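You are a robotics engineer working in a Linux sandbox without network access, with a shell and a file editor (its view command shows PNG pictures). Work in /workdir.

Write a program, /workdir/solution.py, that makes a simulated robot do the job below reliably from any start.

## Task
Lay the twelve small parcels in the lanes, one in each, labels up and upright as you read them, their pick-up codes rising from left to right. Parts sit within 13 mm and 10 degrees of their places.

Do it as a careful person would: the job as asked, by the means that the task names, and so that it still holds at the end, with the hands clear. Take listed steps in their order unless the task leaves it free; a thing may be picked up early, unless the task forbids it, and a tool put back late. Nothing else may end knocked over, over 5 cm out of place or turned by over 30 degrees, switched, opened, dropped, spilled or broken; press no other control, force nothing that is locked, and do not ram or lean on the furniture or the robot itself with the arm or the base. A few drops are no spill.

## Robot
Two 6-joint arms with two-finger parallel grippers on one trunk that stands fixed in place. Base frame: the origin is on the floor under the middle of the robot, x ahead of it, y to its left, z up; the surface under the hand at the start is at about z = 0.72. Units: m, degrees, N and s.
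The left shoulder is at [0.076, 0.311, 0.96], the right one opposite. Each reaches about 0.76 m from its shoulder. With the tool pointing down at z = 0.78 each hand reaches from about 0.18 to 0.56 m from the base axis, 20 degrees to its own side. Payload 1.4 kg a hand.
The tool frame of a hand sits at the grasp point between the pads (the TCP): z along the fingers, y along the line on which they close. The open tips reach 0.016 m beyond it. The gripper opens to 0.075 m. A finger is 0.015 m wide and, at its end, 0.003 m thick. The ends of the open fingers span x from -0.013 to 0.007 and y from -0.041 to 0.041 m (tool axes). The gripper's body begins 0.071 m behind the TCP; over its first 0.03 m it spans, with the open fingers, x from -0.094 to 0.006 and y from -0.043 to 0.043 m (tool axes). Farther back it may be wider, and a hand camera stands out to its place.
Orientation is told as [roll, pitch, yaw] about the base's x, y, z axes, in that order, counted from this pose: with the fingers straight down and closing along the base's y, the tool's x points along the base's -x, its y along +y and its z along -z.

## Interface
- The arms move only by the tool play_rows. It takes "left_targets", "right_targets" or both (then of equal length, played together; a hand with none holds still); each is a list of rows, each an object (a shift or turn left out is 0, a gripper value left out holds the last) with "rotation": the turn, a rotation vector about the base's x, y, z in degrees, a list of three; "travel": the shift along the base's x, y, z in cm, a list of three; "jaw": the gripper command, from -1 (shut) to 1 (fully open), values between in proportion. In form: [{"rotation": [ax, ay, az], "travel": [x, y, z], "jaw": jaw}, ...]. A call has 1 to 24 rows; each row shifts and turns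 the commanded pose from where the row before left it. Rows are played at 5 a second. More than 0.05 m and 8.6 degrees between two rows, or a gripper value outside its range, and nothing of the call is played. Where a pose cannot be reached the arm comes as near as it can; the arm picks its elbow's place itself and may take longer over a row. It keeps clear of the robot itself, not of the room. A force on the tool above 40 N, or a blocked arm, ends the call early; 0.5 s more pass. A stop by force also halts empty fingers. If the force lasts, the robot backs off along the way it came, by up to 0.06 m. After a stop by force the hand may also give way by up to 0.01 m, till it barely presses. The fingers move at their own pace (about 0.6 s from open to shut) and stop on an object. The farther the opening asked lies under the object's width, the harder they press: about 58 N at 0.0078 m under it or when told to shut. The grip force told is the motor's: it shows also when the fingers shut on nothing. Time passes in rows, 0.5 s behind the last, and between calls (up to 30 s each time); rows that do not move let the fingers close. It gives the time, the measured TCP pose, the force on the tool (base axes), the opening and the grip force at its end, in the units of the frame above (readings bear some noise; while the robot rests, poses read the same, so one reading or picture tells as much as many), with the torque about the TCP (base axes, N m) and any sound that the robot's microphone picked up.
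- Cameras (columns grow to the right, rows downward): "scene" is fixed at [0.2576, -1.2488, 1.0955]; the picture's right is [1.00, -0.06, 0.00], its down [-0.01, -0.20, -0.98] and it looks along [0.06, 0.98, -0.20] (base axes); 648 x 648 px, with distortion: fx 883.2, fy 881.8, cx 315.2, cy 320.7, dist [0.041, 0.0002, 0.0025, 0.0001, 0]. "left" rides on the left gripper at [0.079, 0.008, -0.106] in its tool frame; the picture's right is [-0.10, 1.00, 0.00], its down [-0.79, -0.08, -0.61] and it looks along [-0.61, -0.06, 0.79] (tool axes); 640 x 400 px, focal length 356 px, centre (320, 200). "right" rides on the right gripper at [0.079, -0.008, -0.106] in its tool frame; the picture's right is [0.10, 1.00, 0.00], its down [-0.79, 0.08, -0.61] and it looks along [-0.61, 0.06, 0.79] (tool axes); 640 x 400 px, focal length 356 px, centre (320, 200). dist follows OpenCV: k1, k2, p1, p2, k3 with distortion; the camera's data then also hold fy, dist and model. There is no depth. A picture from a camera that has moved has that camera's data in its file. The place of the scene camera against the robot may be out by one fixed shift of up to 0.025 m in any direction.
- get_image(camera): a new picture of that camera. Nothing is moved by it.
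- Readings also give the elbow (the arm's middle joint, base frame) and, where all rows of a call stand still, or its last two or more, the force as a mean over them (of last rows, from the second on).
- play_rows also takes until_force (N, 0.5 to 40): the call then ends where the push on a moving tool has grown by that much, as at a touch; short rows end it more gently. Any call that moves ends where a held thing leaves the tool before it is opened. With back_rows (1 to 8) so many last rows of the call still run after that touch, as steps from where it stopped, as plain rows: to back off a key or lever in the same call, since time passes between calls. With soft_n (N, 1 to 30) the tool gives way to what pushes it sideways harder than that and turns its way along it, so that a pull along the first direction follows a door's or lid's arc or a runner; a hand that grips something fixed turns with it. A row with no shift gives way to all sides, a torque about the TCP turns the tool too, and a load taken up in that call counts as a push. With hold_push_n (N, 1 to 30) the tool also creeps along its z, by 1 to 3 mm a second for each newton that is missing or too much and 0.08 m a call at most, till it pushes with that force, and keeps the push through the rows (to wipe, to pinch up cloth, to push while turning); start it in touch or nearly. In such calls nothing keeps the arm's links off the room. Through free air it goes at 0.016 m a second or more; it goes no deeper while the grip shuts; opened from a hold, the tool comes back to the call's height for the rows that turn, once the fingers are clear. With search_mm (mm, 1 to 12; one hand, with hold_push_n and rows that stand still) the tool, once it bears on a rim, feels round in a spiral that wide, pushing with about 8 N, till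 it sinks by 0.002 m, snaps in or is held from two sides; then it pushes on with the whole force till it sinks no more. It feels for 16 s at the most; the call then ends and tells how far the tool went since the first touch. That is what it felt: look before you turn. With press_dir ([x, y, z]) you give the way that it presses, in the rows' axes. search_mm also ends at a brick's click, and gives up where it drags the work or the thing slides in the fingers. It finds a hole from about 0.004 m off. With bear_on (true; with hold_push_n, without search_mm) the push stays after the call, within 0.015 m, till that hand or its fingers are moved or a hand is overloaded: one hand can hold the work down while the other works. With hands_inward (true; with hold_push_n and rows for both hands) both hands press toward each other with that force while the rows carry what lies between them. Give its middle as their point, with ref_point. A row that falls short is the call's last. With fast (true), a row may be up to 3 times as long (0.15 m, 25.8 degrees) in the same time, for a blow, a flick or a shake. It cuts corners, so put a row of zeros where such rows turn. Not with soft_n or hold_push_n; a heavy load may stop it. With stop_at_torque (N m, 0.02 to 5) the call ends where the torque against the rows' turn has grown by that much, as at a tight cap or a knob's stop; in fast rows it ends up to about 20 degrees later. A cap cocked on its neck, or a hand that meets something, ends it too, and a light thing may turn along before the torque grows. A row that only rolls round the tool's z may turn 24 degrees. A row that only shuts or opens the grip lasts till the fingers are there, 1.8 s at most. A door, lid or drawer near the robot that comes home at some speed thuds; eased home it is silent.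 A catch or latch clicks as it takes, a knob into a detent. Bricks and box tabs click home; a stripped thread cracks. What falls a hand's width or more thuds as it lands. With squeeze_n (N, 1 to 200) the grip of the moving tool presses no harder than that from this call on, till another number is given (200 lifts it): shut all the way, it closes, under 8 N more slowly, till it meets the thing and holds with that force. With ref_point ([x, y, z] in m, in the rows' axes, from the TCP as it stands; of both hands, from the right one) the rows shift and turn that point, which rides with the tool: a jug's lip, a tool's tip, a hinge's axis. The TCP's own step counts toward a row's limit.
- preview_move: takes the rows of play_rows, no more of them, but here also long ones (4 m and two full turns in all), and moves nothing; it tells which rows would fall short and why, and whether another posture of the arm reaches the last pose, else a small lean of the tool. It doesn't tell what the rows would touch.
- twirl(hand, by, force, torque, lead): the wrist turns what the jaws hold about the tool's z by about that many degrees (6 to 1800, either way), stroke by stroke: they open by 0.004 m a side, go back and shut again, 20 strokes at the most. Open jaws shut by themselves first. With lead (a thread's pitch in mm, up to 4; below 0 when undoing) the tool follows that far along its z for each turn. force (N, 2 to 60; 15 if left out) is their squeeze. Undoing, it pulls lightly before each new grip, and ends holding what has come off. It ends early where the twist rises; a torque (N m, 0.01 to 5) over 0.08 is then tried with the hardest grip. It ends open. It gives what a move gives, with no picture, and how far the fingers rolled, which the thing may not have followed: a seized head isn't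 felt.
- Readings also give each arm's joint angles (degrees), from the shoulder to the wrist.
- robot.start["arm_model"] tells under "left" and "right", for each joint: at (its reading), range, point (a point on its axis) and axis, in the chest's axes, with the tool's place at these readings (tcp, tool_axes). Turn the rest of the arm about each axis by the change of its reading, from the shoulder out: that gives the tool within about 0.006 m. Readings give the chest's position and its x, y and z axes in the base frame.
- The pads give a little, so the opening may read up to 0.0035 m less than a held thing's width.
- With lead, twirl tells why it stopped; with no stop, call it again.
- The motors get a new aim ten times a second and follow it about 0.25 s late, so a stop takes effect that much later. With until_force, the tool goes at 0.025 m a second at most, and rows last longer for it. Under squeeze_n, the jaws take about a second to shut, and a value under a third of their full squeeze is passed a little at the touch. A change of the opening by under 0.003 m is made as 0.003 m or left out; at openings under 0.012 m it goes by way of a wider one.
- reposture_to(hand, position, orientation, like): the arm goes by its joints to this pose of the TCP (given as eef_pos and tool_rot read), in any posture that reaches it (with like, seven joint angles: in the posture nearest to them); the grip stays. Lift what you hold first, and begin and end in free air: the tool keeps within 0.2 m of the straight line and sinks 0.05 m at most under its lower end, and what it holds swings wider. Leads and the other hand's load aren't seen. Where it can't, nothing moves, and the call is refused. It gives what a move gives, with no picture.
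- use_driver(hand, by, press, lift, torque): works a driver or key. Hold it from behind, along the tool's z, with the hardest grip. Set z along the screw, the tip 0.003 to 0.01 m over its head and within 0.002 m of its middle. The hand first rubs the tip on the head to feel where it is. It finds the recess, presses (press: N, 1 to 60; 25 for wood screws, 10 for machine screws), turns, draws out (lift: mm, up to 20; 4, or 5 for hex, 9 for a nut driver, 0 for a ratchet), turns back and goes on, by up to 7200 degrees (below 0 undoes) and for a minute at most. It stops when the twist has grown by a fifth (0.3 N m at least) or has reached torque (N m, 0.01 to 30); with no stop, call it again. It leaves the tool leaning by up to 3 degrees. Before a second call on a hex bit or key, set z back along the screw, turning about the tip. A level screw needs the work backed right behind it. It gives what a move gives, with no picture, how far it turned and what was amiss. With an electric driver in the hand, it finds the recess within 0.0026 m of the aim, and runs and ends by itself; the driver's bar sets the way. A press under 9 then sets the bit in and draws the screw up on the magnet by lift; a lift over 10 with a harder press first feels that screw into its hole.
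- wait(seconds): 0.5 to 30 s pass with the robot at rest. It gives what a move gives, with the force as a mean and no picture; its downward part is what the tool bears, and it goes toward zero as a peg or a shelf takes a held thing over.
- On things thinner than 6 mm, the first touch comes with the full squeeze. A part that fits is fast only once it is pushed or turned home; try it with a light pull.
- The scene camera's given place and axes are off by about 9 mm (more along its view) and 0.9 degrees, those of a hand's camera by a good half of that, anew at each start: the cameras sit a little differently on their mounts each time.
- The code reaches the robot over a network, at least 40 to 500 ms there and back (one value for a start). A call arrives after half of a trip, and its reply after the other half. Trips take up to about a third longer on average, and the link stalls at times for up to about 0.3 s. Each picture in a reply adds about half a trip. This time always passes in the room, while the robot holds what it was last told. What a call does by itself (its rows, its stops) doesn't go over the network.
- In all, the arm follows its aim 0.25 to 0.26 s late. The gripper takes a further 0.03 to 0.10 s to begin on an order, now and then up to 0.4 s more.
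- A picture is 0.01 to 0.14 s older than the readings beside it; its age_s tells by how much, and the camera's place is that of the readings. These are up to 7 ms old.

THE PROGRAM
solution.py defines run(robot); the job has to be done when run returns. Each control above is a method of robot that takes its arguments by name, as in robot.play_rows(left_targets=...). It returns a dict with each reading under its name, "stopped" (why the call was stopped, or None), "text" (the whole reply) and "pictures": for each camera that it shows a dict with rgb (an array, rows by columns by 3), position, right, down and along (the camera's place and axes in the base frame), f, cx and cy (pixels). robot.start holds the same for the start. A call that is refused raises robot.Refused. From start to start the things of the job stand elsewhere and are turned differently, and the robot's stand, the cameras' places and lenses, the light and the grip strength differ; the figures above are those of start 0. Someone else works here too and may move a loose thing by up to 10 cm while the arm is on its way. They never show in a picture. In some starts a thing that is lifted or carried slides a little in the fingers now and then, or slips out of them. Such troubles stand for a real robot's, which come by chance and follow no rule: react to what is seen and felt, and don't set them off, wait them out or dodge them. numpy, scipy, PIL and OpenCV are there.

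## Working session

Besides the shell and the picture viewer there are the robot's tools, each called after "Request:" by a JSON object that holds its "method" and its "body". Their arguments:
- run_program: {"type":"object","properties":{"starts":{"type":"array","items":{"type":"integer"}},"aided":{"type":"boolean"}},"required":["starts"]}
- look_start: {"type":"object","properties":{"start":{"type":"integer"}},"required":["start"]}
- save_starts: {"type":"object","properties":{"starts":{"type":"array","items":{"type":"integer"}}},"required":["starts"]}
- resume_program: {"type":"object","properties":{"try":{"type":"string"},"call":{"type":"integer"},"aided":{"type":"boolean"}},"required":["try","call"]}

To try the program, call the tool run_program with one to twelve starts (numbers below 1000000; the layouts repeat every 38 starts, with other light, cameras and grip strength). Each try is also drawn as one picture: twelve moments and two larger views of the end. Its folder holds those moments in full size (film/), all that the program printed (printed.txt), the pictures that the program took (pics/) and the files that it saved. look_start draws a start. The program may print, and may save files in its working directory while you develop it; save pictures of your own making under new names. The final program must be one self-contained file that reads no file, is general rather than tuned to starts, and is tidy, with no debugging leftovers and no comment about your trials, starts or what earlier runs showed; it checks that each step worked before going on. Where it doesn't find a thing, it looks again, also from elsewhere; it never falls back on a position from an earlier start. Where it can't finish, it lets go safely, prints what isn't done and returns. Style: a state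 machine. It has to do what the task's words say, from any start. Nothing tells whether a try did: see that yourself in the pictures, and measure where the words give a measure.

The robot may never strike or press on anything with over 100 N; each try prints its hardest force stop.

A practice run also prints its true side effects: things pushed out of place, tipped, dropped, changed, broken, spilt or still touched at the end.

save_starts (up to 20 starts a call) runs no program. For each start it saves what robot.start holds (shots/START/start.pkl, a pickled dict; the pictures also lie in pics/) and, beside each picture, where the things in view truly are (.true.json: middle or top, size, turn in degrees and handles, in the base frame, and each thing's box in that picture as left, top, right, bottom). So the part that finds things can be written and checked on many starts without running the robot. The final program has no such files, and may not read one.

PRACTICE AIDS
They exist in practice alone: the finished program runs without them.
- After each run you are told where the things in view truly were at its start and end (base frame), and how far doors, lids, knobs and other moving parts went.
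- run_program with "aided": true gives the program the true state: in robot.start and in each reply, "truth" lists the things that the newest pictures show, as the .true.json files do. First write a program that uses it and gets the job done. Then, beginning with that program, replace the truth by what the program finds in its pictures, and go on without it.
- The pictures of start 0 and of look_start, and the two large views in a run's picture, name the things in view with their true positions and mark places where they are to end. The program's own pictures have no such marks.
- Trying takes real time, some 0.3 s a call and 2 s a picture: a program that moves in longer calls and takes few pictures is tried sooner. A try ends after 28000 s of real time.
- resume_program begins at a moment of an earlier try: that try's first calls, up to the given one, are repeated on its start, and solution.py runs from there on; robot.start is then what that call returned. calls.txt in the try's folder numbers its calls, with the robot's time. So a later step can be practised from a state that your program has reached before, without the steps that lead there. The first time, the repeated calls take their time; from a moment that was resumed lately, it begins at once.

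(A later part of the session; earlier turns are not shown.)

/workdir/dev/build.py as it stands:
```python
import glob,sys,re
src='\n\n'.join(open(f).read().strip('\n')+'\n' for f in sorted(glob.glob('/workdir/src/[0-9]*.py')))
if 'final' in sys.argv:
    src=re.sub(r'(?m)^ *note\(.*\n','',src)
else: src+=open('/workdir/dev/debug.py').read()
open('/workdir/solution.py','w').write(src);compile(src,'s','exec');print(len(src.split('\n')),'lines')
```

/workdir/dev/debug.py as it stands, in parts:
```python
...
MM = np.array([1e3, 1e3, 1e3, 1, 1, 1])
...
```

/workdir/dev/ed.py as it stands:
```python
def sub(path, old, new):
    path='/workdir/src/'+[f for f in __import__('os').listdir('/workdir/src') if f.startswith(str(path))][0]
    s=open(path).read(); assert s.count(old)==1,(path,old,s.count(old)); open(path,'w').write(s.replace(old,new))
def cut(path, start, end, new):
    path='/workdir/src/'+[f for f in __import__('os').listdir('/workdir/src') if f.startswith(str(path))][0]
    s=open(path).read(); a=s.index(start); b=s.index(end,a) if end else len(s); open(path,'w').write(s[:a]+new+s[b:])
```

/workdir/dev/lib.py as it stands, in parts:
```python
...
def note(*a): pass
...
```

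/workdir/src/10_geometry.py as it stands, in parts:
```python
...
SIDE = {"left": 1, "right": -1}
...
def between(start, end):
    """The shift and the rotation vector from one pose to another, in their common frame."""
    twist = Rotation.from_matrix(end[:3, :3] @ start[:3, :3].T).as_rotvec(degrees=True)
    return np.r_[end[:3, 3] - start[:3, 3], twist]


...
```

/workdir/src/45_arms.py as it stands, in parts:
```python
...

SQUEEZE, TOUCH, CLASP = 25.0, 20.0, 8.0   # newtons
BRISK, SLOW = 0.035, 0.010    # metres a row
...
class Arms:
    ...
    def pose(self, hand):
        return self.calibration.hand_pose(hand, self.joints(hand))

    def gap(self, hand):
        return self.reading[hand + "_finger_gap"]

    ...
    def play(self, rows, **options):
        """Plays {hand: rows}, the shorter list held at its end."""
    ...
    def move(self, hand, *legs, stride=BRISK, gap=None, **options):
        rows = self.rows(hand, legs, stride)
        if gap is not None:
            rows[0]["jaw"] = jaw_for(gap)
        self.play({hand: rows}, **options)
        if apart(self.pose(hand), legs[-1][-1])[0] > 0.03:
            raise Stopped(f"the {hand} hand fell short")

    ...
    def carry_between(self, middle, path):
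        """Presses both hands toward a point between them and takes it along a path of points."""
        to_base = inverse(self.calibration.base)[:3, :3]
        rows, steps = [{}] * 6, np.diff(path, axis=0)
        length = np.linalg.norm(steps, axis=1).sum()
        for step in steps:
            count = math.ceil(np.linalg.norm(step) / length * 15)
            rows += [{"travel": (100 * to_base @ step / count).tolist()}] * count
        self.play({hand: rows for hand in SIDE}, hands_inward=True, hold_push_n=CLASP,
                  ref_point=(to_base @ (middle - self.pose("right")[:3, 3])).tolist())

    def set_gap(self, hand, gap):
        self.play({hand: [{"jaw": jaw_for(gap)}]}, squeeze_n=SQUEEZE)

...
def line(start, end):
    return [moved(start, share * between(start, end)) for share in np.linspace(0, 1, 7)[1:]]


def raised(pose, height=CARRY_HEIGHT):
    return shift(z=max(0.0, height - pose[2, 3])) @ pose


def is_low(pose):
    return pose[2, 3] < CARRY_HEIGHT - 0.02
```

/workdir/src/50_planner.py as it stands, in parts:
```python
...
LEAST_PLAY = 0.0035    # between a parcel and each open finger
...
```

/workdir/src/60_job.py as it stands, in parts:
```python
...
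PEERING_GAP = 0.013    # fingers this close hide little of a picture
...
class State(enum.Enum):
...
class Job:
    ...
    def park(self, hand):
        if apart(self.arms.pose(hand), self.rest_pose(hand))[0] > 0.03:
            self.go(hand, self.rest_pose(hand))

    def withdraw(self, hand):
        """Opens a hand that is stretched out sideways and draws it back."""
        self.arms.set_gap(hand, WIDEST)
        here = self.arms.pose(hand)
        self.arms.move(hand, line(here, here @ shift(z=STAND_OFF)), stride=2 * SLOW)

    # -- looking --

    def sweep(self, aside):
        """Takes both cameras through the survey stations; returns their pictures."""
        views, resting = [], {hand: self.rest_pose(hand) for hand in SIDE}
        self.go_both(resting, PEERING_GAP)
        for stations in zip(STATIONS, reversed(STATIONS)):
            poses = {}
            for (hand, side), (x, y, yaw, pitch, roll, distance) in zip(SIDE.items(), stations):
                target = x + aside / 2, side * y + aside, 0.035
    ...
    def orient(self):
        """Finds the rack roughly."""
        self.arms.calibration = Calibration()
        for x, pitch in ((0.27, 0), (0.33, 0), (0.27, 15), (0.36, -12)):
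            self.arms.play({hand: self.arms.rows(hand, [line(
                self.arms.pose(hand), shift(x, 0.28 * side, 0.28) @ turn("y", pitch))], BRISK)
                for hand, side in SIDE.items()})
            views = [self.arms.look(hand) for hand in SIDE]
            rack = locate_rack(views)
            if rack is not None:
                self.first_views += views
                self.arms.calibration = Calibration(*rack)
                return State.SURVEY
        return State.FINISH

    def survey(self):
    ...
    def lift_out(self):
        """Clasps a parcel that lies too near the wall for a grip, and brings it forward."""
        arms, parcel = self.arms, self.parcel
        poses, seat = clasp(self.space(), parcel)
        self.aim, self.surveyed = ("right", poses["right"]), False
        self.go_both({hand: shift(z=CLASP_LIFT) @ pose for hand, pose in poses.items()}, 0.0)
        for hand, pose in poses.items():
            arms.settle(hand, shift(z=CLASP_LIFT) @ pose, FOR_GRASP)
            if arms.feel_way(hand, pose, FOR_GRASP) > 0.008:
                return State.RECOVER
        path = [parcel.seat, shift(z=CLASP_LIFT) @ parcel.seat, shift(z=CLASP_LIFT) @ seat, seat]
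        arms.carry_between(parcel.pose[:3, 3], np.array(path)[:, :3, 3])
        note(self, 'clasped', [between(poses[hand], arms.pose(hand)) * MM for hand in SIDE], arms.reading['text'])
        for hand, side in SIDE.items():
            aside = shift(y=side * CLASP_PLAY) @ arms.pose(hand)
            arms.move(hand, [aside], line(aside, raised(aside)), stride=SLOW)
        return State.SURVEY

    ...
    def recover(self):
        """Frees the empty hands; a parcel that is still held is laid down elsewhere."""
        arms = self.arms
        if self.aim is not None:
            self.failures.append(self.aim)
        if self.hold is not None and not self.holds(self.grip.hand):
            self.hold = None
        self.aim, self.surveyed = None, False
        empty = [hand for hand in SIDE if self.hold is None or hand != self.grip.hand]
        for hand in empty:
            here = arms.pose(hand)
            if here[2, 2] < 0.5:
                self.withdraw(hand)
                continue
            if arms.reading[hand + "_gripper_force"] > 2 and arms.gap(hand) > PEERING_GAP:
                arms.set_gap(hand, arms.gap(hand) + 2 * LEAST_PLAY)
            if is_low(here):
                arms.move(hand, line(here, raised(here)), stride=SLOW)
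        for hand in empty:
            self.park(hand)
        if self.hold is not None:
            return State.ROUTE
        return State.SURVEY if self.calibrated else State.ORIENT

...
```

```bash
cd /workdir; cat > /tmp/e.py <<'EOF'
exec(open('/workdir/dev/ed.py').read())
sub(45, 'SQUEEZE, TOUCH, CLASP = 25.0, 20.0, 8.0   # newtons', 'SQUEEZE, TOUCH, CLASP = 25.0, 20.0, 5.0   # newtons')
sub(45, '''        """Presses both hands toward a point between them and takes it along a path of points."""''',
        '''        """Presses both hands toward a point between them, takes it along a path, and parts them."""''')
sub(45, '''                  ref_point=(to_base @ (middle - self.pose("right")[:3, 3])).tolist())
''', '''                  ref_point=(to_base @ (middle - self.pose("right")[:3, 3])).tolist())
        note(self, 'clasped', self.reading['text'])
        self.play({hand: [{"travel": [0, 0.5 * side, 0]}] * 7 for hand, side in SIDE.items()})
''')
cut(60, "        note(self, 'clasped'", "        return State.SURVEY\n\n    def inspect", "        note(self, 'parted', [between(poses[hand], arms.pose(hand)) * MM for hand in SIDE], arms.reading['text'])\n")
cut(60, "        empty = [hand for hand in SIDE", "        if self.hold is not None:\n            return State.ROUTE", '''        hands = sorted(SIDE, reverse=self.visits[State.RECOVER] % 2 == 0)   # one may bar the other
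        for hand in hands:
            if self.hold is None or hand != self.grip.hand:
                self.free(hand)
                self.park(hand)
''')
sub(60, '''    # -- looking --
''', '''    def free(self, hand):
        """Takes an empty hand slowly away from whatever it is near or has caught."""
        arms, here = self.arms, self.arms.pose(hand)
        if here[2, 2] < 0.5:
            return self.withdraw(hand)
        if arms.reading[hand + "_gripper_force"] > 2 and arms.gap(hand) > PEERING_GAP:
            arms.set_gap(hand, arms.gap(hand) + 2 * LEAST_PLAY)
        if is_low(here):
            arms.move(hand, line(here, raised(here)), stride=SLOW)

    # -- looking --
''')
sub(60, '''is laid down elsewhere."""
        arms = self.arms
''', '''is laid down elsewhere."""
''')
EOF
python /tmp/e.py; cat dev/ed.py; grep -n "def recover" -A 22 src/60_job.py; grep -n "def lift_out" -A 18 src/60_job.py; python dev/build.py; python -c "import solution"
```

```text
def sub(path, old, new):
    path='/workdir/src/'+[f for f in __import__('os').listdir('/workdir/src') if f.startswith(str(path))][0]
    s=open(path).read(); assert s.count(old)==1,(path,old,s.count(old)); open(path,'w').write(s.replace(old,new))
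def cut(path, start, end, new):
    path='/workdir/src/'+[f for f in __import__('os').listdir('/workdir/src') if f.startswith(str(path))][0]
    s=open(path).read(); a=s.index(start); b=s.index(end,a) if end else len(s); open(path,'w').write(s[:a]+new+s[b:])
436:    def recover(self):
437-        """Frees the empty hands; a parcel that is still held is laid down elsewhere."""
438-        if self.aim is not None:
439-            self.failures.append(self.aim)
440-        if self.hold is not None and not self.holds(self.grip.hand):
441-            self.hold = None
442-        self.aim, self.surveyed = None, False
443-        hands = sorted(SIDE, reverse=self.visits[State.RECOVER] % 2 == 0)   # one may bar the other
444-        for hand in hands:
445-            if self.hold is None or hand != self.grip.hand:
446-                self.free(hand)
447-                self.park(hand)
448-        if self.hold is not None:
449-            return State.ROUTE
450-        return State.SURVEY if self.calibrated else State.ORIENT
451-
452-    def finish(self):
453-        """Lays down what is still held, clears the hands away and tells what is left undone."""
454-        if self.hold is not None:
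455-            hand, here = self.grip.hand, self.arms.pose(self.grip.hand)
456-            with contextlib.suppress(Stopped, self.arms.robot.Refused):
457-                self.arms.feel_way(hand, shift(z=LEAST_GRASP - here[2, 3]) @ here, FOR_GRASP)
458-                self.let_go()
310:    def lift_out(self):
311-        """Clasps a parcel that lies too near the wall for a grip, and brings it forward."""
312-        arms, parcel = self.arms, self.parcel
313-        poses, seat = clasp(self.space(), parcel)
314-        self.aim, self.surveyed = ("right", poses["right"]), False
315-        self.go_both({hand: shift(z=CLASP_LIFT) @ pose for hand, pose in poses.items()}, 0.0)
316-        for hand, pose in poses.items():
317-            arms.settle(hand, shift(z=CLASP_LIFT) @ pose, FOR_GRASP)
318-            if arms.feel_way(hand, pose, FOR_GRASP) > 0.008:
319-                return State.RECOVER
320-        path = [parcel.seat, shift(z=CLASP_LIFT) @ parcel.seat, shift(z=CLASP_LIFT) @ seat, seat]
321-        arms.carry_between(parcel.pose[:3, 3], np.array(path)[:, :3, 3])
322-        note(self, 'parted', [between(poses[hand], arms.pose(hand)) * MM for hand in SIDE], arms.reading['text'])
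323-        return State.SURVEY
324-
325-    def inspect(self):
326-        """Looks at the parcel from right above it, as it may have been moved."""
327-        hand, parcel, before = self.grip.hand, self.parcel, self.parcel.pose
328-        misplaced = not self.in_place(parcel)
1871 lines
```

```bash
cd /workdir; cat src/35_parcels.py; cat src/30_labels.py
```

```text
# ----------------------------------------------------------------------------
# Parcels
# ----------------------------------------------------------------------------

MAILER_SIZE = (0.124, 0.056)   # length and width of the largest
CARTON_SIZE = (0.116, 0.052, 0.036)
HEIGHTS = (0.024, 0.046)       # of the flattest and the thickest parcel
MAILER_LABEL = 0.0265          # from a mailer's middle to its code label
CARTON_LABEL = 0.0205          # from a carton's foot to its code label
ROUNDING = 0.0014              # how far a carton's round edges lie inside its box's outline
CORNERS = np.array(list(itertools.product((-0.5, 0.5), repeat=3)))


def floor_under(pose):
    """The height of what a level parcel at this pose rests on."""
    if abs(pose[0, 3]) > RACK_BACK or abs(pose[1, 3]) > RACK_END:
        return 0.0
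    lanes = np.floor(apply(pose, CORNERS * [0.10, 0.04, 0])[:, 1] / LANE_PITCH)
    return DIVIDER_TOP if np.ptp(lanes) else LANE_FLOOR


@dataclass(eq=False)
class Parcel:
    pose: np.ndarray
    size: np.ndarray
    carton: bool
    code: tuple = None
    slant: float = 0.0   # of the label on a bulging mailer
    sightings: int = 0

    @property
    def face_up(self):
        return self.pose[2, 2] > 0

    @property
    def flat(self):
        """Whether it lies level on the table or on a lane's floor."""
        return abs(self.pose[2, 2]) > 0.9999 and self.seat[2, 3] < LANE_FLOOR + 0.001

    @property
    def label(self):
        """The label's pose on the parcel."""
        back = self.size[0] / 2 - CARTON_LABEL if self.carton else MAILER_LABEL
        return shift(-back, 0, self.size[2] / 2) @ turn("y", self.slant)

    @property
    def seat(self):
        return self.pose @ turn("x", 0 if self.face_up else 180) @ shift(z=-self.size[2] / 2)

    @property
    def mark(self):
        """The point to look at: the label, or the middle of the back."""
        return (self.pose @ self.label if self.face_up else self.seat @ shift(z=self.size[2]))[:3, 3]

    def covers(self, points, margin):
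        local = abs(apply(inverse(self.pose), points))
        return (local[..., :2] < self.size[:2] / 2 + margin).all(axis=-1)

    def locate(self, label, trust):
        """Takes its pose from its label's.

        If that fits with lying level on its floor, it does, and what is left over
        refines its height and its label's slant.
        """
        self.pose = label @ inverse(self.label)
        floor, level = floor_under(self.pose), levelled(label)
        roll, pitch = relative(level, label)[3:5]
        rise = label[2, 3] - floor - self.size[2]
        if abs(roll) < 4.5 and abs(pitch - self.slant) < 5.5 and abs(rise) < 0.007:
            self.size[2] += trust * rise
            self.slant += trust * (pitch - self.slant)
            level[2, 3] = floor + self.size[2]
            self.pose = level @ turn("y", self.slant) @ inverse(self.label)


def brown(view):
    """1 where a view shows brown card, 0 elsewhere, NaN on the gripper."""
    level = np.log(cv2.GaussianBlur(view.colour, (3, 3), 0) + 4)
    warm, yellow = level[..., 0] - level[..., 1], level[..., 1] - level[..., 2]
    warm, yellow = warm - np.nanmedian(warm), yellow - np.nanmedian(yellow)
    card = (yellow > 0.25) & (warm > 0.1) & (warm < 0.15 + yellow)
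    return np.where(np.isnan(warm), np.nan, card).astype(np.float32)


def outline_edges(view, pose, size):
    """The edges of a box that form its outline in a view: middle in box units, axis, way out."""
    eye = apply(inverse(pose), view.eye)
    for axis, first, second in ((0, 1, 2), (1, 2, 0), (2, 0, 1)):
        for signs in itertools.product((-1, 1), repeat=2):
            facing = [sign * eye[k] > size[k] / 2 for sign, k in zip(signs, (first, second))]
            if facing[0] != facing[1]:
                middle = np.zeros(3)
                middle[[first, second]] = np.array(signs) / 2
                outward = np.cross(np.eye(3)[axis], eye - middle * size)
                yield middle, axis, outward / np.linalg.norm(outward) * np.sign(outward @ middle)


def fit_box(masks, pose, size, size_spread):
    """Fits a lying box to its silhouettes {view: mask}; returns pose, size and the share that fits."""
    guess, spread = np.r_[pose[:2, 3], 0.0, size], np.r_[0.02, 0.02, 20.0, [size_spread] * 3]
    floor, lie, values = pose[2, 3] - size[2] / 2, shift(*-pose[:3, 3]) @ pose, guess.copy()
    for reach in (0.014, 0.010, 0.007, 0.005, 0.004, 0.004):
        size = values[3:]
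        pose = shift(*values[:2], floor + size[2] / 2) @ turn("z", values[2]) @ lie
        slopes, misses, tried = [np.zeros((0, 6))], [[]], 0
        for view, mask in masks.items():
            for middle, axis, outward in outline_edges(view, pose, size):
                count = round(size[axis] / 0.006)
                units = middle + np.linspace(-0.4, 0.4, count)[:, None] * np.eye(3)[axis]
                points, way = apply(pose, units * size), pose[:3, :3] @ outward
                profiles, offsets = scan(view, mask, points, pose[:3, axis], way, reach + 0.002)
                drops = profiles[:, :-8] - profiles[:, 8:]
                seen = ~np.isnan(drops).any(axis=1)
                found = seen & (np.nan_to_num(drops).max(axis=1) > 0.6)
                weights = np.maximum(drops[found], 0) ** 4
                misses.append(weights @ offsets[4:-4] / weights.sum(axis=1) + ROUNDING)
                swing = np.radians(np.cross(points - pose[:3, 3], way)[:, 2])
                slopes.append(np.c_[np.tile(way[:2], (count, 1)), swing,
                                    units * outward + [0, 0, way[2] / 2]][found] * spread)
                tried += seen.sum()
        slope, miss = np.concatenate(slopes), np.concatenate(misses)
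        step = np.zeros(6)
        for scatter in (reach, reach / 2, reach / 4):
            weight = 1 / (scatter * (1 + ((miss - slope @ step) / scatter) ** 2)) ** 2 / 4
            step = np.linalg.solve(np.eye(6) + slope.T @ (slope * weight[:, None]),
                                   slope.T @ (miss * weight) - (values - guess) / spread)
        values = values + step * spread
    return pose, size, (abs(miss) < 0.002).sum() / max(tried, 25)


VOTE_STEP = 0.004
VOTE_GRID = plane_grid(290, 120, VOTE_STEP) + [-0.088, 0, 0.022]


def spot_cartons(masks, known):
    """The cartons in the masks {view: brown} that are none of the known parcels."""
    votes = np.array([view.sample(mask, VOTE_GRID) for view, mask in masks.items()])
    plan = np.nansum(votes, axis=0) / np.maximum((~np.isnan(votes)).sum(axis=0), 1)
    plan[(VOTE_GRID[..., 0] < TABLE_FRONT) | (abs(VOTE_GRID[..., 1]) > TABLE_END)] = 0
    for parcel in known:
        plan[parcel.covers(VOTE_GRID, 0.008)] = 0
    model = np.pad(np.ones([round(side / VOTE_STEP) for side in CARTON_SIZE[:2]]), 3)
    cartons = []
    for row, column, angle in turned_matches(plan.astype(np.float32), model, 0.45):
        x, y, _ = VOTE_GRID[row, column]
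        if any(parcel.covers([x, y, 0.02], 0.015) for parcel in known + cartons):
            continue
        seat = shift(x, y) @ turn("z", angle)
        guess = shift(z=floor_under(seat) + CARTON_SIZE[2] / 2) @ seat @ turn("x", 180)
        pose, size, share = fit_box(masks, guess, np.array(CARTON_SIZE), 0.006)
        if share > 0.4 and size[0] > 0.1:
            cartons.append(Parcel(pose, size, carton=True))
    return cartons


def labelled_parcel(masks, code, label):
    """A new parcel for a label; masks holds the brown of the views that show it."""
    beside = apply(label, plane_grid(30, 4, 0.001) + [0.0215, 0, 0])
    carton = np.nanmean([view.sample(mask, beside) for view, mask in masks.items()]) > 0.4
    height = np.clip(label[2, 3] - floor_under(label @ shift(x=MAILER_LABEL)), *HEIGHTS)
    slant = 0.0 if carton else np.clip(relative(levelled(label), label)[4], -4, 4)
    return Parcel(label, np.r_[CARTON_SIZE[:2] if carton else MAILER_SIZE, height], carton, code, slant)


def labels_at(views, height):
    """The labels at about this height over the table: (likeness, code, pose, view) each."""
    return [(*label, view) for view in views
            for label in spot_labels(view, shift(-0.088, 0, height), (0.44, 1.14))]


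def find_parcels(views, labels, known):
    """The parcels that the views show; those of known codes {code: parcel} are brought up to date."""
    masks, found = {view: brown(view) for view in views}, {}
    for _, code, pose, view in sorted(labels, key=lambda label: -label[0]):
        if any(np.linalg.norm(parcel.mark - pose[:3, 3]) < 0.028 for parcel in found.values()):
            continue
        code, pose, agreeing = fuse_label(views, view, code, pose)
        if code is not None and code not in found:
            found[code] = known.get(code) or labelled_parcel(
                {view: masks[view] for view in agreeing}, code, pose)
            found[code].locate(pose, trust=0.2)
            found[code].sightings = len(agreeing)
    parcels = list(found.values())
    return (parcels + spot_cartons(masks, parcels))[:LANES]
# ----------------------------------------------------------------------------
# Code labels: a model of their print, and finding, reading and following them.
# A label's frame lies at its middle and is turned like its parcel's.
# ----------------------------------------------------------------------------

def arc(u, v, half_width, half_height, start, end):
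    angles = np.radians(np.linspace(start, end, 16))
    return list(zip(u + half_width * np.cos(angles), v + half_height * np.sin(angles)))


# For each digit its width and its pen strokes, in millimetres from its middle.
DIGITS = [
    (9.15, [arc(0.1, 3.9, 2.7, 2.8, 0, 180) + arc(0.1, -3.7, 2.7, 2.8, 180, 360) + [(2.8, 3.9)]]),
    (6.65, [[(-2.1, 5.4), (0.8, 6.7), (0.8, -6.5)]]),
    (8.65, [arc(0.2, 3.9, 2.7, 2.8, 185, -30) + [(-2.4, -5.8), (-2.4, -6.5), (3.0, -6.5)]]),
    (8.50, [arc(0.0, 3.8, 2.6, 2.9, 175, -100), arc(0.0, -3.0, 2.7, 3.6, 100, -175)]),
    (8.75, [[(1.5, -6.5), (1.5, 6.7), (1.0, 6.7), (-3.2, -2.4), (3.2, -2.4)]]),
    (8.60, [[(2.5, 6.7), (-2.0, 6.7), (-2.3, 0.2)], arc(0.1, -2.4, 2.8, 4.2, 140, -170)]),
    (8.85, [arc(0.3, 4.0, 2.7, 2.7, 10, 180) + arc(0.3, -2.8, 2.7, 3.8, 180, 540)]),
    (6.80, [[(-2.4, 6.7), (2.2, 6.7), (-0.9, -6.5)]]),
    (8.80, [arc(0.0, 3.7, 2.6, 3.0, 0, 360), arc(0.0, -3.0, 2.8, 3.6, 0, 360)]),
    (8.85, [arc(-0.2, -3.8, 2.7, 2.7, 190, 360) + arc(-0.2, 3.0, 2.7, 3.8, 0, 360)])]
CODE_LENGTH = 4
PEN = 1.55
FINE = 10           # drawing points to the millimetre
LABEL_SIZE = (42, 29)
DIGIT_ROWS = slice(6, 23)
PATCH_STEP = 0.0005


def plane_grid(columns, rows, step):
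    """Points of the plane z = 0, laid out like a picture whose top is toward +x."""
    across, down = np.meshgrid(np.arange(columns) - (columns - 1) / 2, np.arange(rows) - (rows - 1) / 2)
    return np.dstack([-down, -across, 0 * down]) * step


def drawn(points):
    return np.round((np.array(points) * [1, -1] + np.array(LABEL_SIZE) / 2) * FINE).astype(np.int32)


def draw_digit(sheet, digit, u):
    for stroke in DIGITS[digit][1]:
        cv2.polylines(sheet, [drawn(np.add(stroke, [u, 0]))], False, 0.0, round(PEN * FINE))


def digit_places(digits):
    widths = np.array([width for width, _ in DIGITS])[digits]
    return widths.cumsum(axis=-1) - widths / 2 - widths.sum(axis=-1, keepdims=True) / 2


def standard(patch):
    return (patch - patch.mean()) / (patch.std() + 1e-6)


def reduced(sheet, step, blur):
    size = tuple(round(side * 0.001 / step) for side in LABEL_SIZE)
    return cv2.resize(cv2.GaussianBlur(sheet, (0, 0), blur * FINE), size, interpolation=cv2.INTER_AREA)


@functools.cache
def label_print(code, step=PATCH_STEP):
    """The look of a label with these digits, or, for None, of any label."""
    sheet = np.ones((LABEL_SIZE[1] * FINE, LABEL_SIZE[0] * FINE), np.float32)
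    cv2.rectangle(sheet, *drawn([(-19.2, 13.2), (-9.2, 10.0)]), 0.6, -1)
    cv2.rectangle(sheet, *drawn([(-6.5, 13.3), (18.9, 9.9)]), 0.45, -1)
    cv2.line(sheet, *drawn([(-17.2, -11.2), (17.2, -11.2)]), 0.0, round(4.1 * FINE))
    cv2.rectangle(sheet, *drawn([(-16.0, -10.1), (16.0, -12.3)]), 0.5, -1)
    if code is None:
        cv2.rectangle(sheet, *drawn([(-15.5, 7.5), (15.5, -7.3)]), 0.6, -1)
    else:
        for digit, u in zip(code, digit_places(list(code))):
            draw_digit(sheet, digit, u)
    return standard(reduced(sheet, step, 0.8))


@functools.cache
def code_book():
    """All codes, and for each the ink of its digits at one point to the millimetre."""
    codes = np.array(list(itertools.product(range(10), repeat=CODE_LENGTH)))
    places = np.round(digit_places(codes) * 4).astype(int)
    ink = np.zeros((len(codes), DIGIT_ROWS.stop - DIGIT_ROWS.start, LABEL_SIZE[0]), np.float32)
    for digit, place in set(zip(codes.ravel(), places.ravel())):
        sheet = np.ones((LABEL_SIZE[1] * FINE, LABEL_SIZE[0] * FINE), np.float32)
        draw_digit(sheet, digit, place / 4)
        ink[((codes == digit) & (places == place)).any(axis=1)] += reduced(sheet, 0.001, 0.8)[DIGIT_ROWS]
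    ink = ink[:, :, 2:-2].reshape(len(codes), -1)
    ink -= ink.mean(axis=1, keepdims=True)
    return codes, ink / np.linalg.norm(ink, axis=1, keepdims=True)


PRINT_SCALE = 0.988  # of a real label against its drawing
LABEL_GRID = plane_grid(2 * LABEL_SIZE[0], 2 * LABEL_SIZE[1], PRINT_SCALE * PATCH_STEP)
VIEW_PLAY = 0.0010
LEAST_DETAIL = 1.7  # cosine of the slant over the distance, below which print is too coarse

# How far a label may be from a guess, lying or between the fingers.
LYING = np.array([0.005, 0.005, 0.008, 4.0, 4.0, 8.0])
HELD = np.array([0.008, 0.001, 0.005, 1.0, 8.0, 1.5])


def unshaded(patch, step):
    """A patch's brightness as a share of the paper's white nearby, which shadows do not change."""
    patch = cv2.GaussianBlur(patch, (0, 0), 0.0004 / step)
    paper = cv2.morphologyEx(patch, cv2.MORPH_CLOSE, np.ones([round(0.006 / step) | 1] * 2))
    return patch / (cv2.GaussianBlur(paper, (0, 0), 0.0015 / step) + 5)


def label_patch(view, pose, detail=LEAST_DETAIL):
    """The label's area as a view shows it, or None if it is not plainly in view."""
    eye = apply(inverse(pose), view.eye)
    if eye[2] < detail * (eye @ eye):
        return None
    patch = view.sample(view.grey, apply(pose, LABEL_GRID))
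    return None if np.isnan(patch).any() else standard(unshaded(patch, PATCH_STEP))


def align_label(views, code, guess, spread=LYING, rounds=8):
    """Fits a label's pose to the views; returns it and each view's likeness, up to 1.

    The unknowns, each as a share of its spread, are the pose's offset from the guess
    and a small shift for each view, since no camera's pose is known exactly.
    """
    model, points = label_print(code), LABEL_GRID.reshape(-1, 3)
    offset, likeness = np.zeros(6 + 2 * len(views)), np.zeros(len(views))
    for _ in range(rounds):
        pose = guess @ nudge(offset[:6] * spread)
        normal, gradient = np.eye(len(offset)), offset.copy()
        for index, view in enumerate(views):
            own = np.r_[:6, 6 + 2 * index, 7 + 2 * index]
            patch = label_patch(view, pose @ shift(*offset[own[6:]] * VIEW_PLAY))
            likeness[index] = 0.0 if patch is None else (patch * model).mean()
            if likeness[index] <= 0:
                continue
            down, across = (slope.ravel() for slope in np.gradient(patch + model, 2 * PATCH_STEP))
            sight = points - apply(inverse(pose), view.eye)
            deeper = (down * sight[:, 0] + across * sight[:, 1]) / sight[:, 2]
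            by_shift = np.c_[-down, -across, deeper]
            by_pose = np.c_[by_shift, np.radians(np.cross(points, by_shift))]
            slope = np.c_[by_pose * spread, by_shift[:, :2] * VIEW_PLAY]
            weight = 0.02 * likeness[index] ** 2 / (1.05 - likeness[index])
            normal[np.ix_(own, own)] += weight * slope.T @ slope
            gradient[own] += weight * slope.T @ (patch - model).ravel()
        offset -= np.linalg.solve(normal, gradient)
    return pose, likeness


def read_label(views, guess):
    """Reads a label; returns its code, its pose and the views' likenesses."""
    pose, _ = align_label(views, None, guess, rounds=6)
    readings = {}
    for _ in range(2):
        patches = [patch for view in views if (patch := label_patch(view, pose)) is not None]
        if not patches:
            break
        digits = cv2.resize(np.mean(patches, axis=0), LABEL_SIZE, interpolation=cv2.INTER_AREA)
        codes, ink = code_book()
        for code in map(tuple, codes[np.argsort(-ink @ digits[DIGIT_ROWS, 2:-2].ravel())[:2]].tolist()):
            if code not in readings:
                readings[code] = code, *align_label(views, code, pose, rounds=6)
        best = max(readings.values(), key=lambda reading: (reading[2] ** 4).sum())
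        pose = best[1]
    return best if readings else (None, pose, np.zeros(len(views)))


def turned_matches(plan, model, least):
    """Peaks of a plan view's likeness with a model at any turn: (row, column, turn), best first."""
    model = standard(model[1 - model.shape[0] % 2:, 1 - model.shape[1] % 2:])
    size = int(math.hypot(*model.shape)) | 1
    padded = np.zeros((size, size, 2), np.float32)
    top, left = (size - model.shape[0]) // 2, (size - model.shape[1]) // 2
    padded[top:top + model.shape[0], left:left + model.shape[1]] = np.dstack([model, 1 + 0 * model])
    known = np.nan_to_num(plan, nan=np.nanmedian(plan))
    scores = np.zeros((36, *plan.shape), np.float32)
    for index in range(18):
        spin = cv2.getRotationMatrix2D((size // 2, size // 2), 10.0 * index, 1)
        pattern, area = cv2.split(cv2.warpAffine(padded, spin, (size, size)))
        pattern = (pattern - area * pattern.sum() / area.sum()) / area.sum()
        mean, square = (cv2.filter2D(image, -1, area / area.sum()) for image in (known, known ** 2))
        contrast = np.sqrt(np.maximum(square - mean ** 2, 0) + (0.05 * mean) ** 2 + 1e-3)
        scores[index] = cv2.filter2D(known, -1, pattern) / contrast
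        scores[index + 18] = cv2.filter2D(known, -1, pattern[::-1, ::-1]) / contrast
    around = np.array([cv2.dilate(score, np.ones((5, 5))) for score in scores])
    around = np.maximum(around, np.maximum(np.roll(around, 1, axis=0), np.roll(around, -1, axis=0)))
    turns, rows, columns = np.nonzero((scores == around) & (scores > least) & ~np.isnan(plan))
    return np.c_[rows, columns, 10 * turns][np.argsort(-scores[turns, rows, columns])]


RECOGNISED = 0.74
DIGIT_GRID = plane_grid(*LABEL_SIZE, 0.001)[DIGIT_ROWS, 2:-2].reshape(-1, 3)
SEARCH_STEP = 0.0014


def spot_labels(view, plane, size):
    """The labels in one view within `size` round a plane's origin: (likeness, code, pose) each."""
    grid = plane_grid(round(size[1] / SEARCH_STEP), round(size[0] / SEARCH_STEP), SEARCH_STEP)
    plan = view.sample(cv2.GaussianBlur(view.grey, (0, 0), 0.6), apply(plane, grid))
    sight = apply(inverse(plane), view.eye) - grid
    plan[sight[..., 2] < LEAST_DETAIL * (sight ** 2).sum(axis=2)] = np.nan
    rows, columns = np.nonzero(~np.isnan(plan))
    if len(rows) < 2000:
        return []
    window = np.s_[rows.min():rows.max(), columns.min():columns.max()]
    matches = turned_matches(cv2.GaussianBlur(plan[window], (0, 0), 0.6),
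                             label_print(None, SEARCH_STEP)[1:-1, 1:-1], 0.4)
    guesses = [plane @ shift(*grid[window][row, column]) @ turn("z", angle) @ shift(y=aside)
               for row, column, angle in matches[:400] for aside in (-0.001, 0.001)]
    if not guesses:
        return []
    digits = view.sample(view.grey, np.array([apply(guess, DIGIT_GRID) for guess in guesses]))
    digits = np.nan_to_num([standard(row) for row in digits]) / math.sqrt(len(DIGIT_GRID))
    promise = (digits @ code_book()[1].T).max(axis=1)
    found = []
    for index in np.argsort(-promise)[:16]:
        if promise[index] > 0.5 and all(apart(guesses[index], pose)[0] > 0.03 for *_, pose in found):
            code, pose, likeness = read_label([view], guesses[index])
            if likeness[0] > RECOGNISED:
                found.append((likeness[0], code, pose))
    return found


def fuse_label(views, first, code, pose):
    """Settles a label seen in one view with all others; returns code, pose and the agreeing views."""
    sight = (pose[:3, 3] - first.eye) / (pose[2, 3] - first.eye[2])
    others = [view for view in views if view is not first and label_patch(view, pose) is not None]
    depths = [shift(*sight * rise) @ pose for rise in np.arange(-0.012, 0.0125, 0.0015)]
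    best = max(depths, key=lambda guess: (align_label(others, code, guess, rounds=1)[1] ** 3).sum())
    best, likeness = align_label([first] + others, code, best)
    agreeing = [view for view, like in zip([first] + others, likeness) if like > 0.6]
    if len(agreeing) < 2:
        return code, pose, [first]
    return *read_label(agreeing, best)[:2], agreeing


def follow_label(view, code, guess):
    """Looks for a known label near a guess; returns its pose, or None."""
    grid = plane_grid(81, 71, 0.001)
    plan = unshaded(np.nan_to_num(view.sample(view.grey, apply(guess, grid))), 0.001)
    for row, column, angle in turned_matches(plan, label_print(code, 0.001), 0.4)[:3]:
        start = guess @ shift(*grid[row, column]) @ turn("z", angle)
        pose, likeness = align_label([view], code, start)
        if likeness[0] > RECOGNISED:
            return pose
    return None


def held_label(view, code, guess):
    """Looks for the label of a held parcel, which may have slid or tipped between the pads."""
    grid, matches = plane_grid(LABEL_SIZE[0] + 4, LABEL_SIZE[1] + 70, 0.001), []
    for tilt, rise in itertools.product(range(-28, 29, 4), np.arange(-0.018, 0.019, 0.003)):
        plane = guess @ shift(z=rise) @ turn("y", tilt)
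        strip = unshaded(np.nan_to_num(view.sample(view.grey, apply(plane, grid))), 0.001)
        scores = cv2.matchTemplate(strip, label_print(code, 0.001), cv2.TM_CCOEFF_NORMED)
        _, score, _, (column, row) = cv2.minMaxLoc(scores)
        matches.append((score, plane @ shift(0.001 * (35 - row), 0.001 * (2 - column))))
    pose, likeness = align_label([view], code, max(matches, key=lambda match: match[0])[1], HELD)
    return pose if likeness[0] > RECOGNISED else None
```

Request:
{"method": "run_program", "body": {"starts": [35,5,8,10,11,12,13,14,16,17,18,23]}}

```text
start 35: the program ran to its end; ended at 935 s after 524 calls; force stops 0; side effects: none; picture: runs/013_start35/film.png
truly, at the start (base frame, m): small parcel middle [0.289, -0.127, 0.737], turned -90.0 degrees; small parcel middle [0.567, -0.115, 0.738], turned 180.0 degrees; small parcel middle [0.291, 0.127, 0.734], turned 71.0 degrees; small parcel middle [0.275, -0.329, 0.741], turned -107.0 degrees; small parcel middle [0.281, 0.258, 0.735], turned 69.0 degrees; small parcel middle [0.304, 0.48, 0.738], turned -153.0 degrees; small parcel middle [0.47, 0.374, 0.747], turned -90.0 degrees; small parcel middle [0.287, -0.048, 0.741], turned 92.0 degrees; small parcel middle [0.279, 0.356, 0.739], turned -90.0 degrees; small parcel middle [0.47, 0.086, 0.746], turned -90.0 degrees; small parcel middle [0.3, -0.223, 0.737], turned 94.0 degrees; small parcel middle [0.282, 0.031, 0.739], turned -94.0 degrees
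truly, at the end (base frame, m): small parcel middle [0.47, 0.446, 0.749], turned -89.0 degrees; small parcel middle [0.47, 0.373, 0.75], turned -90.0 degrees; small parcel middle [0.473, 0.3, 0.746], turned -91.0 degrees; small parcel middle [0.472, 0.225, 0.753], turned -91.0 degrees; small parcel middle [0.472, 0.156, 0.747], turned -90.0 degrees; small parcel middle [0.47, 0.086, 0.75], turned -89.0 degrees; small parcel middle [0.47, 0.012, 0.747], turned -90.0 degrees; small parcel middle [0.469, -0.059, 0.753], turned -90.0 degrees; small parcel middle [0.469, -0.131, 0.751], turned -91.0 degrees; small parcel middle [0.471, -0.203, 0.746], turned -91.0 degrees; small parcel middle [0.469, -0.275, 0.749], turned -90.0 degrees; small parcel middle [0.469, -0.348, 0.751], turned -91.0 degrees
PICK_UP ended early: stopped in row 5 (left hand): the held thing left the tool; the commanded pose is now the measured one
All parcels lie in their lanes.

start 5: the program ran to its end; ended at 795 s after 443 calls; force stops 0; side effects: none; picture: runs/013_start5/film.png
truly, at the start (base frame, m): 
truly, at the end (base frame, m): small parcel middle [0.519, 0.444, 0.749], turned -90.0 degrees; small parcel middle [0.518, 0.373, 0.75], turned -90.0 degrees; small parcel middle [0.52, 0.3, 0.746], turned -90.0 degrees; small parcel middle [0.521, 0.231, 0.753], turned -89.0 degrees; small parcel middle [0.521, 0.158, 0.747], turned -90.0 degrees; small parcel middle [0.521, 0.085, 0.75], turned -90.0 degrees; small parcel middle [0.52, 0.011, 0.747], turned -90.0 degrees; small parcel middle [0.521, -0.058, 0.753], turned -90.0 degrees; small parcel middle [0.519, -0.132, 0.751], turned -91.0 degrees; small parcel middle [0.521, -0.202, 0.746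], turned -89.0 degrees; small parcel middle [0.519, -0.275, 0.749], turned -90.0 degrees; small parcel middle [0.521, -0.347, 0.751], turned -89.0 degrees
All parcels lie in their lanes.

start 8: the program ran to its end; ended at 2814 s after 1616 calls; force stops 0; side effects: none; picture: runs/013_start8/film.png
truly, at the start (base frame, m): 
truly, at the end (base frame, m): small parcel middle [0.621, 0.444, 0.749], turned -89.0 degrees; small parcel middle [0.62, 0.372, 0.75], turned -90.0 degrees; small parcel middle [0.623, 0.3, 0.746], turned -90.0 degrees; small parcel middle [0.622, 0.229, 0.753], turned -91.0 degrees; small parcel middle [0.621, 0.155, 0.747], turned -90.0 degrees; small parcel middle [0.623, 0.084, 0.75], turned -90.0 degrees; small parcel middle [0.474, 0.144, 0.735], turned -15.0 degrees; small parcel middle [0.62, -0.058, 0.753], turned -90.0 degrees; small parcel middle [0.62, -0.131, 0.751], turned -91.0 degrees; small parcel middle [0.622, -0.203, 0.746], turned -89.0 degrees; small parcel middle [0.618, -0.274, 0.749], turned -91.0 degrees; small parcel middle [0.619, -0.347, 0.751], turned -90.0 degrees
truly, parts that move: door lever turns from 0 (shut) to 40 (open) degrees: -0 at the start, -0 to -0 on the way, -0 at the end
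SET_DOWN ended early: stopped in row 3 (left hand): the held thing left the tool; the commanded pose is now the measured one
PICK_UP ended early: stopped in row 5 (left hand): the held thing left the tool; the commanded pose is now the measured one
PICK_UP ended early: stopped in row 5 (left hand): the held thing left the tool; the commanded pose is now the measured one
SET_DOWN ended early: stopped in row 1 (left hand): the held thing left the tool; the commanded pose is now the measured one
Not in place: 7146

start 10: the program ran to its end; ended at 823 s after 445 calls; force stops 0; side effects: none; picture: runs/013_start10/film.png
truly, at the start (base frame, m): 
truly, at the end (base frame, m): small parcel middle [0.473, 0.423, 0.75], turned -90.0 degrees; small parcel middle [0.47, 0.35, 0.746], turned -90.0 degrees; small parcel middle [0.471, 0.279, 0.753], turned -90.0 degrees; small parcel middle [0.471, 0.206, 0.747], turned -91.0 degrees; small parcel middle [0.47, 0.133, 0.75], turned -91.0 degrees; small parcel middle [0.471, 0.062, 0.747], turned -90.0 degrees; small parcel middle [0.471, -0.009, 0.753], turned -90.0 degrees; small parcel middle [0.469, -0.08, 0.751], turned -90.0 degrees; small parcel middle [0.468, -0.152, 0.746], turned -90.0 degrees; small parcel middle [0.466, -0.225, 0.749], turned -91.0 degrees; small parcel middle [0.469, -0.297, 0.751], turned -90.0 degrees
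All parcels lie in their lanes.

start 11: the program ran to its end; ended at 1598 s after 888 calls; force stops 0; side effects: none; picture: runs/013_start11/film.png
truly, at the start (base frame, m): 
truly, at the end (base frame, m): small parcel middle [0.621, 0.395, 0.749], turned -90.0 degrees; small parcel middle [0.62, 0.324, 0.75], turned -91.0 degrees; small parcel middle [0.621, 0.25, 0.746], turned -90.0 degrees; small parcel middle [0.621, 0.178, 0.753], turned -90.0 degrees; small parcel middle [0.619, 0.108, 0.747], turned -90.0 degrees; small parcel middle [0.621, 0.037, 0.75], turned -90.0 degrees; small parcel middle [0.622, -0.036, 0.747], turned -90.0 degrees; small parcel middle [0.62, -0.108, 0.753], turned -90.0 degrees; small parcel middle [0.622, -0.181, 0.751], turned -91.0 degrees; small parcel middle [0.622, -0.254, 0.746], turned -90.0 degrees; small parcel middle [0.621, -0.325, 0.749], turned -90.0 degrees; small parcel middle [0.623, -0.397, 0.751], turned -89.0 degrees; door lever middle [0.239, 0.822, 1.021], turned to -0.0 degrees (shut 0.0, open 40.0)
truly, parts that move: door lever turns from 0 (shut) to 40 (open) degrees: -0 at the start, -0 to -0 on the way, -0 at the end
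All parcels lie in their lanes.

start 12: the program ran to its end; ended at 929 s after 560 calls; force stops 0; side effects: none; picture: runs/013_start12/film.png
truly, at the start (base frame, m): 
truly, at the end (base frame, m): small parcel middle [0.572, 0.394, 0.749], turned -90.0 degrees; small parcel middle [0.571, 0.323, 0.75], turned -90.0 degrees; small parcel middle [0.571, 0.25, 0.746], turned -90.0 degrees; small parcel middle [0.569, 0.178, 0.753], turned -90.0 degrees; small parcel middle [0.569, 0.106, 0.747], turned -91.0 degrees; small parcel middle [0.572, 0.034, 0.75], turned -90.0 degrees; small parcel middle [0.571, -0.036, 0.747], turned -89.0 degrees; small parcel middle [0.568, -0.109, 0.753], turned -90.0 degrees; small parcel middle [0.57, -0.18, 0.751], turned -91.0 degrees; small parcel middle [0.571, -0.253, 0.746], turned -90.0 degrees; small parcel middle [0.569, -0.324, 0.749], turned -91.0 degrees; small parcel middle [0.568, -0.395, 0.751], turned -90.0 degrees
truly, parts that move: door lever turns from 0 (shut) to 40 (open) degrees: -0 at the start, -0 to -0 on the way, -0 at the end
All parcels lie in their lanes.

start 13: the program ran to its end; ended at 1909 s after 1066 calls; force stops 0; side effects: none; picture: runs/013_start13/film.png
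truly, at the start (base frame, m): 
truly, at the end (base frame, m): small parcel middle [0.623, 0.394, 0.749], turned -90.0 degrees; small parcel middle [0.62, 0.32, 0.75], turned -90.0 degrees; small parcel middle [0.622, 0.25, 0.746], turned -90.0 degrees; small parcel middle [0.471, -0.242, 0.74], turned -114.0 degrees; small parcel middle [0.62, 0.106, 0.747], turned -90.0 degrees; small parcel middle [0.621, 0.034, 0.75], turned -89.0 degrees; small parcel middle [0.62, -0.039, 0.747], turned -86.0 degrees; small parcel middle [0.621, -0.108, 0.753], turned -90.0 degrees; small parcel middle [0.618, -0.182, 0.751], turned -90.0 degrees; small parcel middle [0.621, -0.254, 0.746], turned -91.0 degrees; small parcel middle [0.621, -0.326, 0.749], turned -91.0 degrees; small parcel middle [0.618, -0.396, 0.751], turned -90.0 degrees; door lever middle [0.239, 0.822, 1.021], turned to -0.0 degrees (shut 0.0, open 40.0)
truly, parts that move: door lever turns from 0 (shut) to 40 (open) degrees: -0 at the start, -0 to -0 on the way, -0 at the end
SET_DOWN ended early: stopped in row 5 (left hand): the held thing left the tool; the commanded pose is now the measured one
SET_DOWN ended early: stopped in row 11 (right hand): the held thing left the tool; the commanded pose is now the measured one
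PICK_UP ended early: stopped in row 5 (left hand): the held thing left the tool; the commanded pose is now the measured one
PICK_UP ended early: stopped in row 7 (left hand): the held thing left the tool; the commanded pose is now the measured one
1 of the parcels were not found.

start 14: the program ran to its end; ended at 864 s after 433 calls; force stops 0; side effects: none; picture: runs/013_start14/film.png
truly, at the start (base frame, m): 
truly, at the end (base frame, m): small parcel middle [0.573, 0.493, 0.749], turned -90.0 degrees; small parcel middle [0.571, 0.422, 0.75], turned -90.0 degrees; small parcel middle [0.572, 0.351, 0.746], turned -90.0 degrees; small parcel middle [0.571, 0.279, 0.753], turned -89.0 degrees; small parcel middle [0.571, 0.207, 0.747], turned -90.0 degrees; small parcel middle [0.572, 0.134, 0.75], turned -89.0 degrees; small parcel middle [0.571, 0.062, 0.747], turned -89.0 degrees; small parcel middle [0.57, -0.01, 0.753], turned -90.0 degrees; small parcel middle [0.571, -0.08, 0.751], turned -89.0 degrees; small parcel middle [0.572, -0.152, 0.746], turned -90.0 degrees; small parcel middle [0.57, -0.225, 0.749], turned -90.0 degrees; small parcel middle [0.566, -0.293, 0.751], turned -90.0 degrees
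All parcels lie in their lanes.

start 16: the program ran to its end; ended at 2678 s after 1545 calls; force stops 2, the hardest at 40 N; side effects: none; picture: runs/013_start16/film.png
truly, at the start (base frame, m): 
truly, at the end (base frame, m): small parcel middle [0.521, 0.495, 0.749], turned -90.0 degrees; small parcel middle [0.519, 0.424, 0.75], turned -90.0 degrees; small parcel middle [0.521, 0.352, 0.746], turned -90.0 degrees; small parcel middle [0.52, 0.277, 0.753], turned -90.0 degrees; small parcel middle [0.524, 0.206, 0.747], turned -90.0 degrees; small parcel middle [0.52, 0.135, 0.75], turned -90.0 degrees; small parcel middle [0.52, 0.063, 0.747], turned -90.0 degrees; small parcel middle [0.52, -0.011, 0.753], turned -90.0 degrees; small parcel middle [0.52, -0.082, 0.751], turned -91.0 degrees; small parcel middle [0.522, -0.153, 0.746], turned -90.0 degrees; small parcel middle [0.534, -0.225, 0.757], turned -90.0 degrees; small parcel middle [0.52, -0.298, 0.751], turned -91.0 degrees
SET_DOWN ended early: stopped in row 1 (right hand): the force on the tool passed its limit at 40 N (the readings are from after the stop); the commanded pose is now the measured one
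SET_DOWN ended early: stopped in row 1 (right hand): the force on the tool passed its limit at 40 N (the readings are from after the stop); the commanded pose is now the measured one
Not in place: 7340

start 17: the program ran to its end; ended at 1123 s after 663 calls; force stops 0; side effects: none; picture: runs/013_start17/film.png
truly, at the start (base frame, m): 
truly, at the end (base frame, m): small parcel middle [0.524, 0.394, 0.749], turned -90.0 degrees; small parcel middle [0.521, 0.322, 0.75], turned -90.0 degrees; small parcel middle [0.522, 0.251, 0.746], turned -90.0 degrees; small parcel middle [0.518, 0.178, 0.753], turned -90.0 degrees; small parcel middle [0.52, 0.106, 0.747], turned -90.0 degrees; small parcel middle [0.52, 0.034, 0.75], turned -89.0 degrees; small parcel middle [0.519, -0.039, 0.747], turned -90.0 degrees; small parcel middle [0.52, -0.109, 0.753], turned -90.0 degrees; small parcel middle [0.521, -0.18, 0.751], turned -92.0 degrees; small parcel middle [0.52, -0.254, 0.746], turned -91.0 degrees; small parcel middle [0.521, -0.325, 0.749], turned -90.0 degrees; small parcel middle [0.52, -0.398, 0.751], turned -90.0 degrees; door lever middle [0.139, 0.822, 1.021], turned to -0.0 degrees (shut 0.0, open 40.0)
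truly, parts that move: door lever turns from 0 (shut) to 40 (open) degrees: -0 at the start, -0 to -0 on the way, -0 at the end
CHECK ended early: the right hand fell short
All parcels lie in their lanes.

start 18: the program ran to its end; ended at 117 s after 67 calls; force stops 0; side effects: none; picture: runs/013_start18/film.png
truly, at the start (base frame, m): 
truly, at the end (base frame, m): small parcel middle [0.428, -0.073, 0.737], turned -89.0 degrees; small parcel middle [0.62, -0.08, 0.75], turned -90.0 degrees; small parcel middle [0.426, 0.192, 0.734], turned -104.0 degrees; small parcel middle [0.434, -0.326, 0.741], turned -156.0 degrees; small parcel middle [0.515, -0.011, 0.757], turned -180.0 degrees; small parcel middle [0.453, 0.541, 0.738], turned -63.0 degrees; small parcel middle [0.62, 0.424, 0.747], turned -90.0 degrees; small parcel middle [0.43, 0.024, 0.741], turned 92.0 degrees; small parcel middle [0.432, 0.405, 0.739], turned -91.0 degrees; small parcel middle [0.62, 0.136, 0.746], turned -90.0 degrees; small parcel middle [0.425, -0.193, 0.737], turned 70.0 degrees; small parcel middle [0.408, 0.101, 0.739], turned -83.0 degrees
Not in place: 7035, 7120, 7280, 7340, 7415, 7012, 7053, 7021, 7146, 7304, 7102, unread

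start 23: the program ran to its end; ended at 790 s after 472 calls; force stops 0; side effects: none; picture: runs/013_start23/film.png
truly, at the start (base frame, m): 
truly, at the end (base frame, m): small parcel middle [0.571, 0.344, 0.749], turned -89.0 degrees; small parcel middle [0.57, 0.273, 0.75], turned -90.0 degrees; small parcel middle [0.568, 0.131, 0.753], turned -89.0 degrees; small parcel middle [0.406, 0.142, 0.735], turned -74.0 degrees; small parcel middle [0.367, 0.423, 0.738], turned -31.0 degrees; small parcel middle [0.57, -0.086, 0.747], turned -90.0 degrees; small parcel middle [0.618, 0.043, 0.767], turned 50.0 degrees; small parcel middle [0.569, -0.158, 0.751], turned -91.0 degrees; small parcel middle [0.572, -0.232, 0.746], turned -90.0 degrees; small parcel middle [0.571, -0.302, 0.749], turned -90.0 degrees; small parcel middle [0.571, -0.373, 0.751], turned -91.0 degrees; door lever middle [0.189, 0.772, 1.021], turned to -0.0 degrees (shut 0.0, open 40.0)
truly, parts that move: door lever turns from 0 (shut) to 40 (open) degrees: -0 at the start, -0 to -0 on the way, -0 at the end
HAND_OVER ended early: the right hand fell short
RECOVER ended early: the left hand fell short
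RECOVER ended early: stopped in row 4 (right hand): the arm was blocked (hand on the other arm); the commanded pose is now the measured one
RECOVER ended early: the left hand fell short
RECOVER ended early: stopped in row 6 (right hand): the arm was blocked (hand on the other arm); the commanded pose is now the measured one
Not in place: 7102, 7120, unread
```

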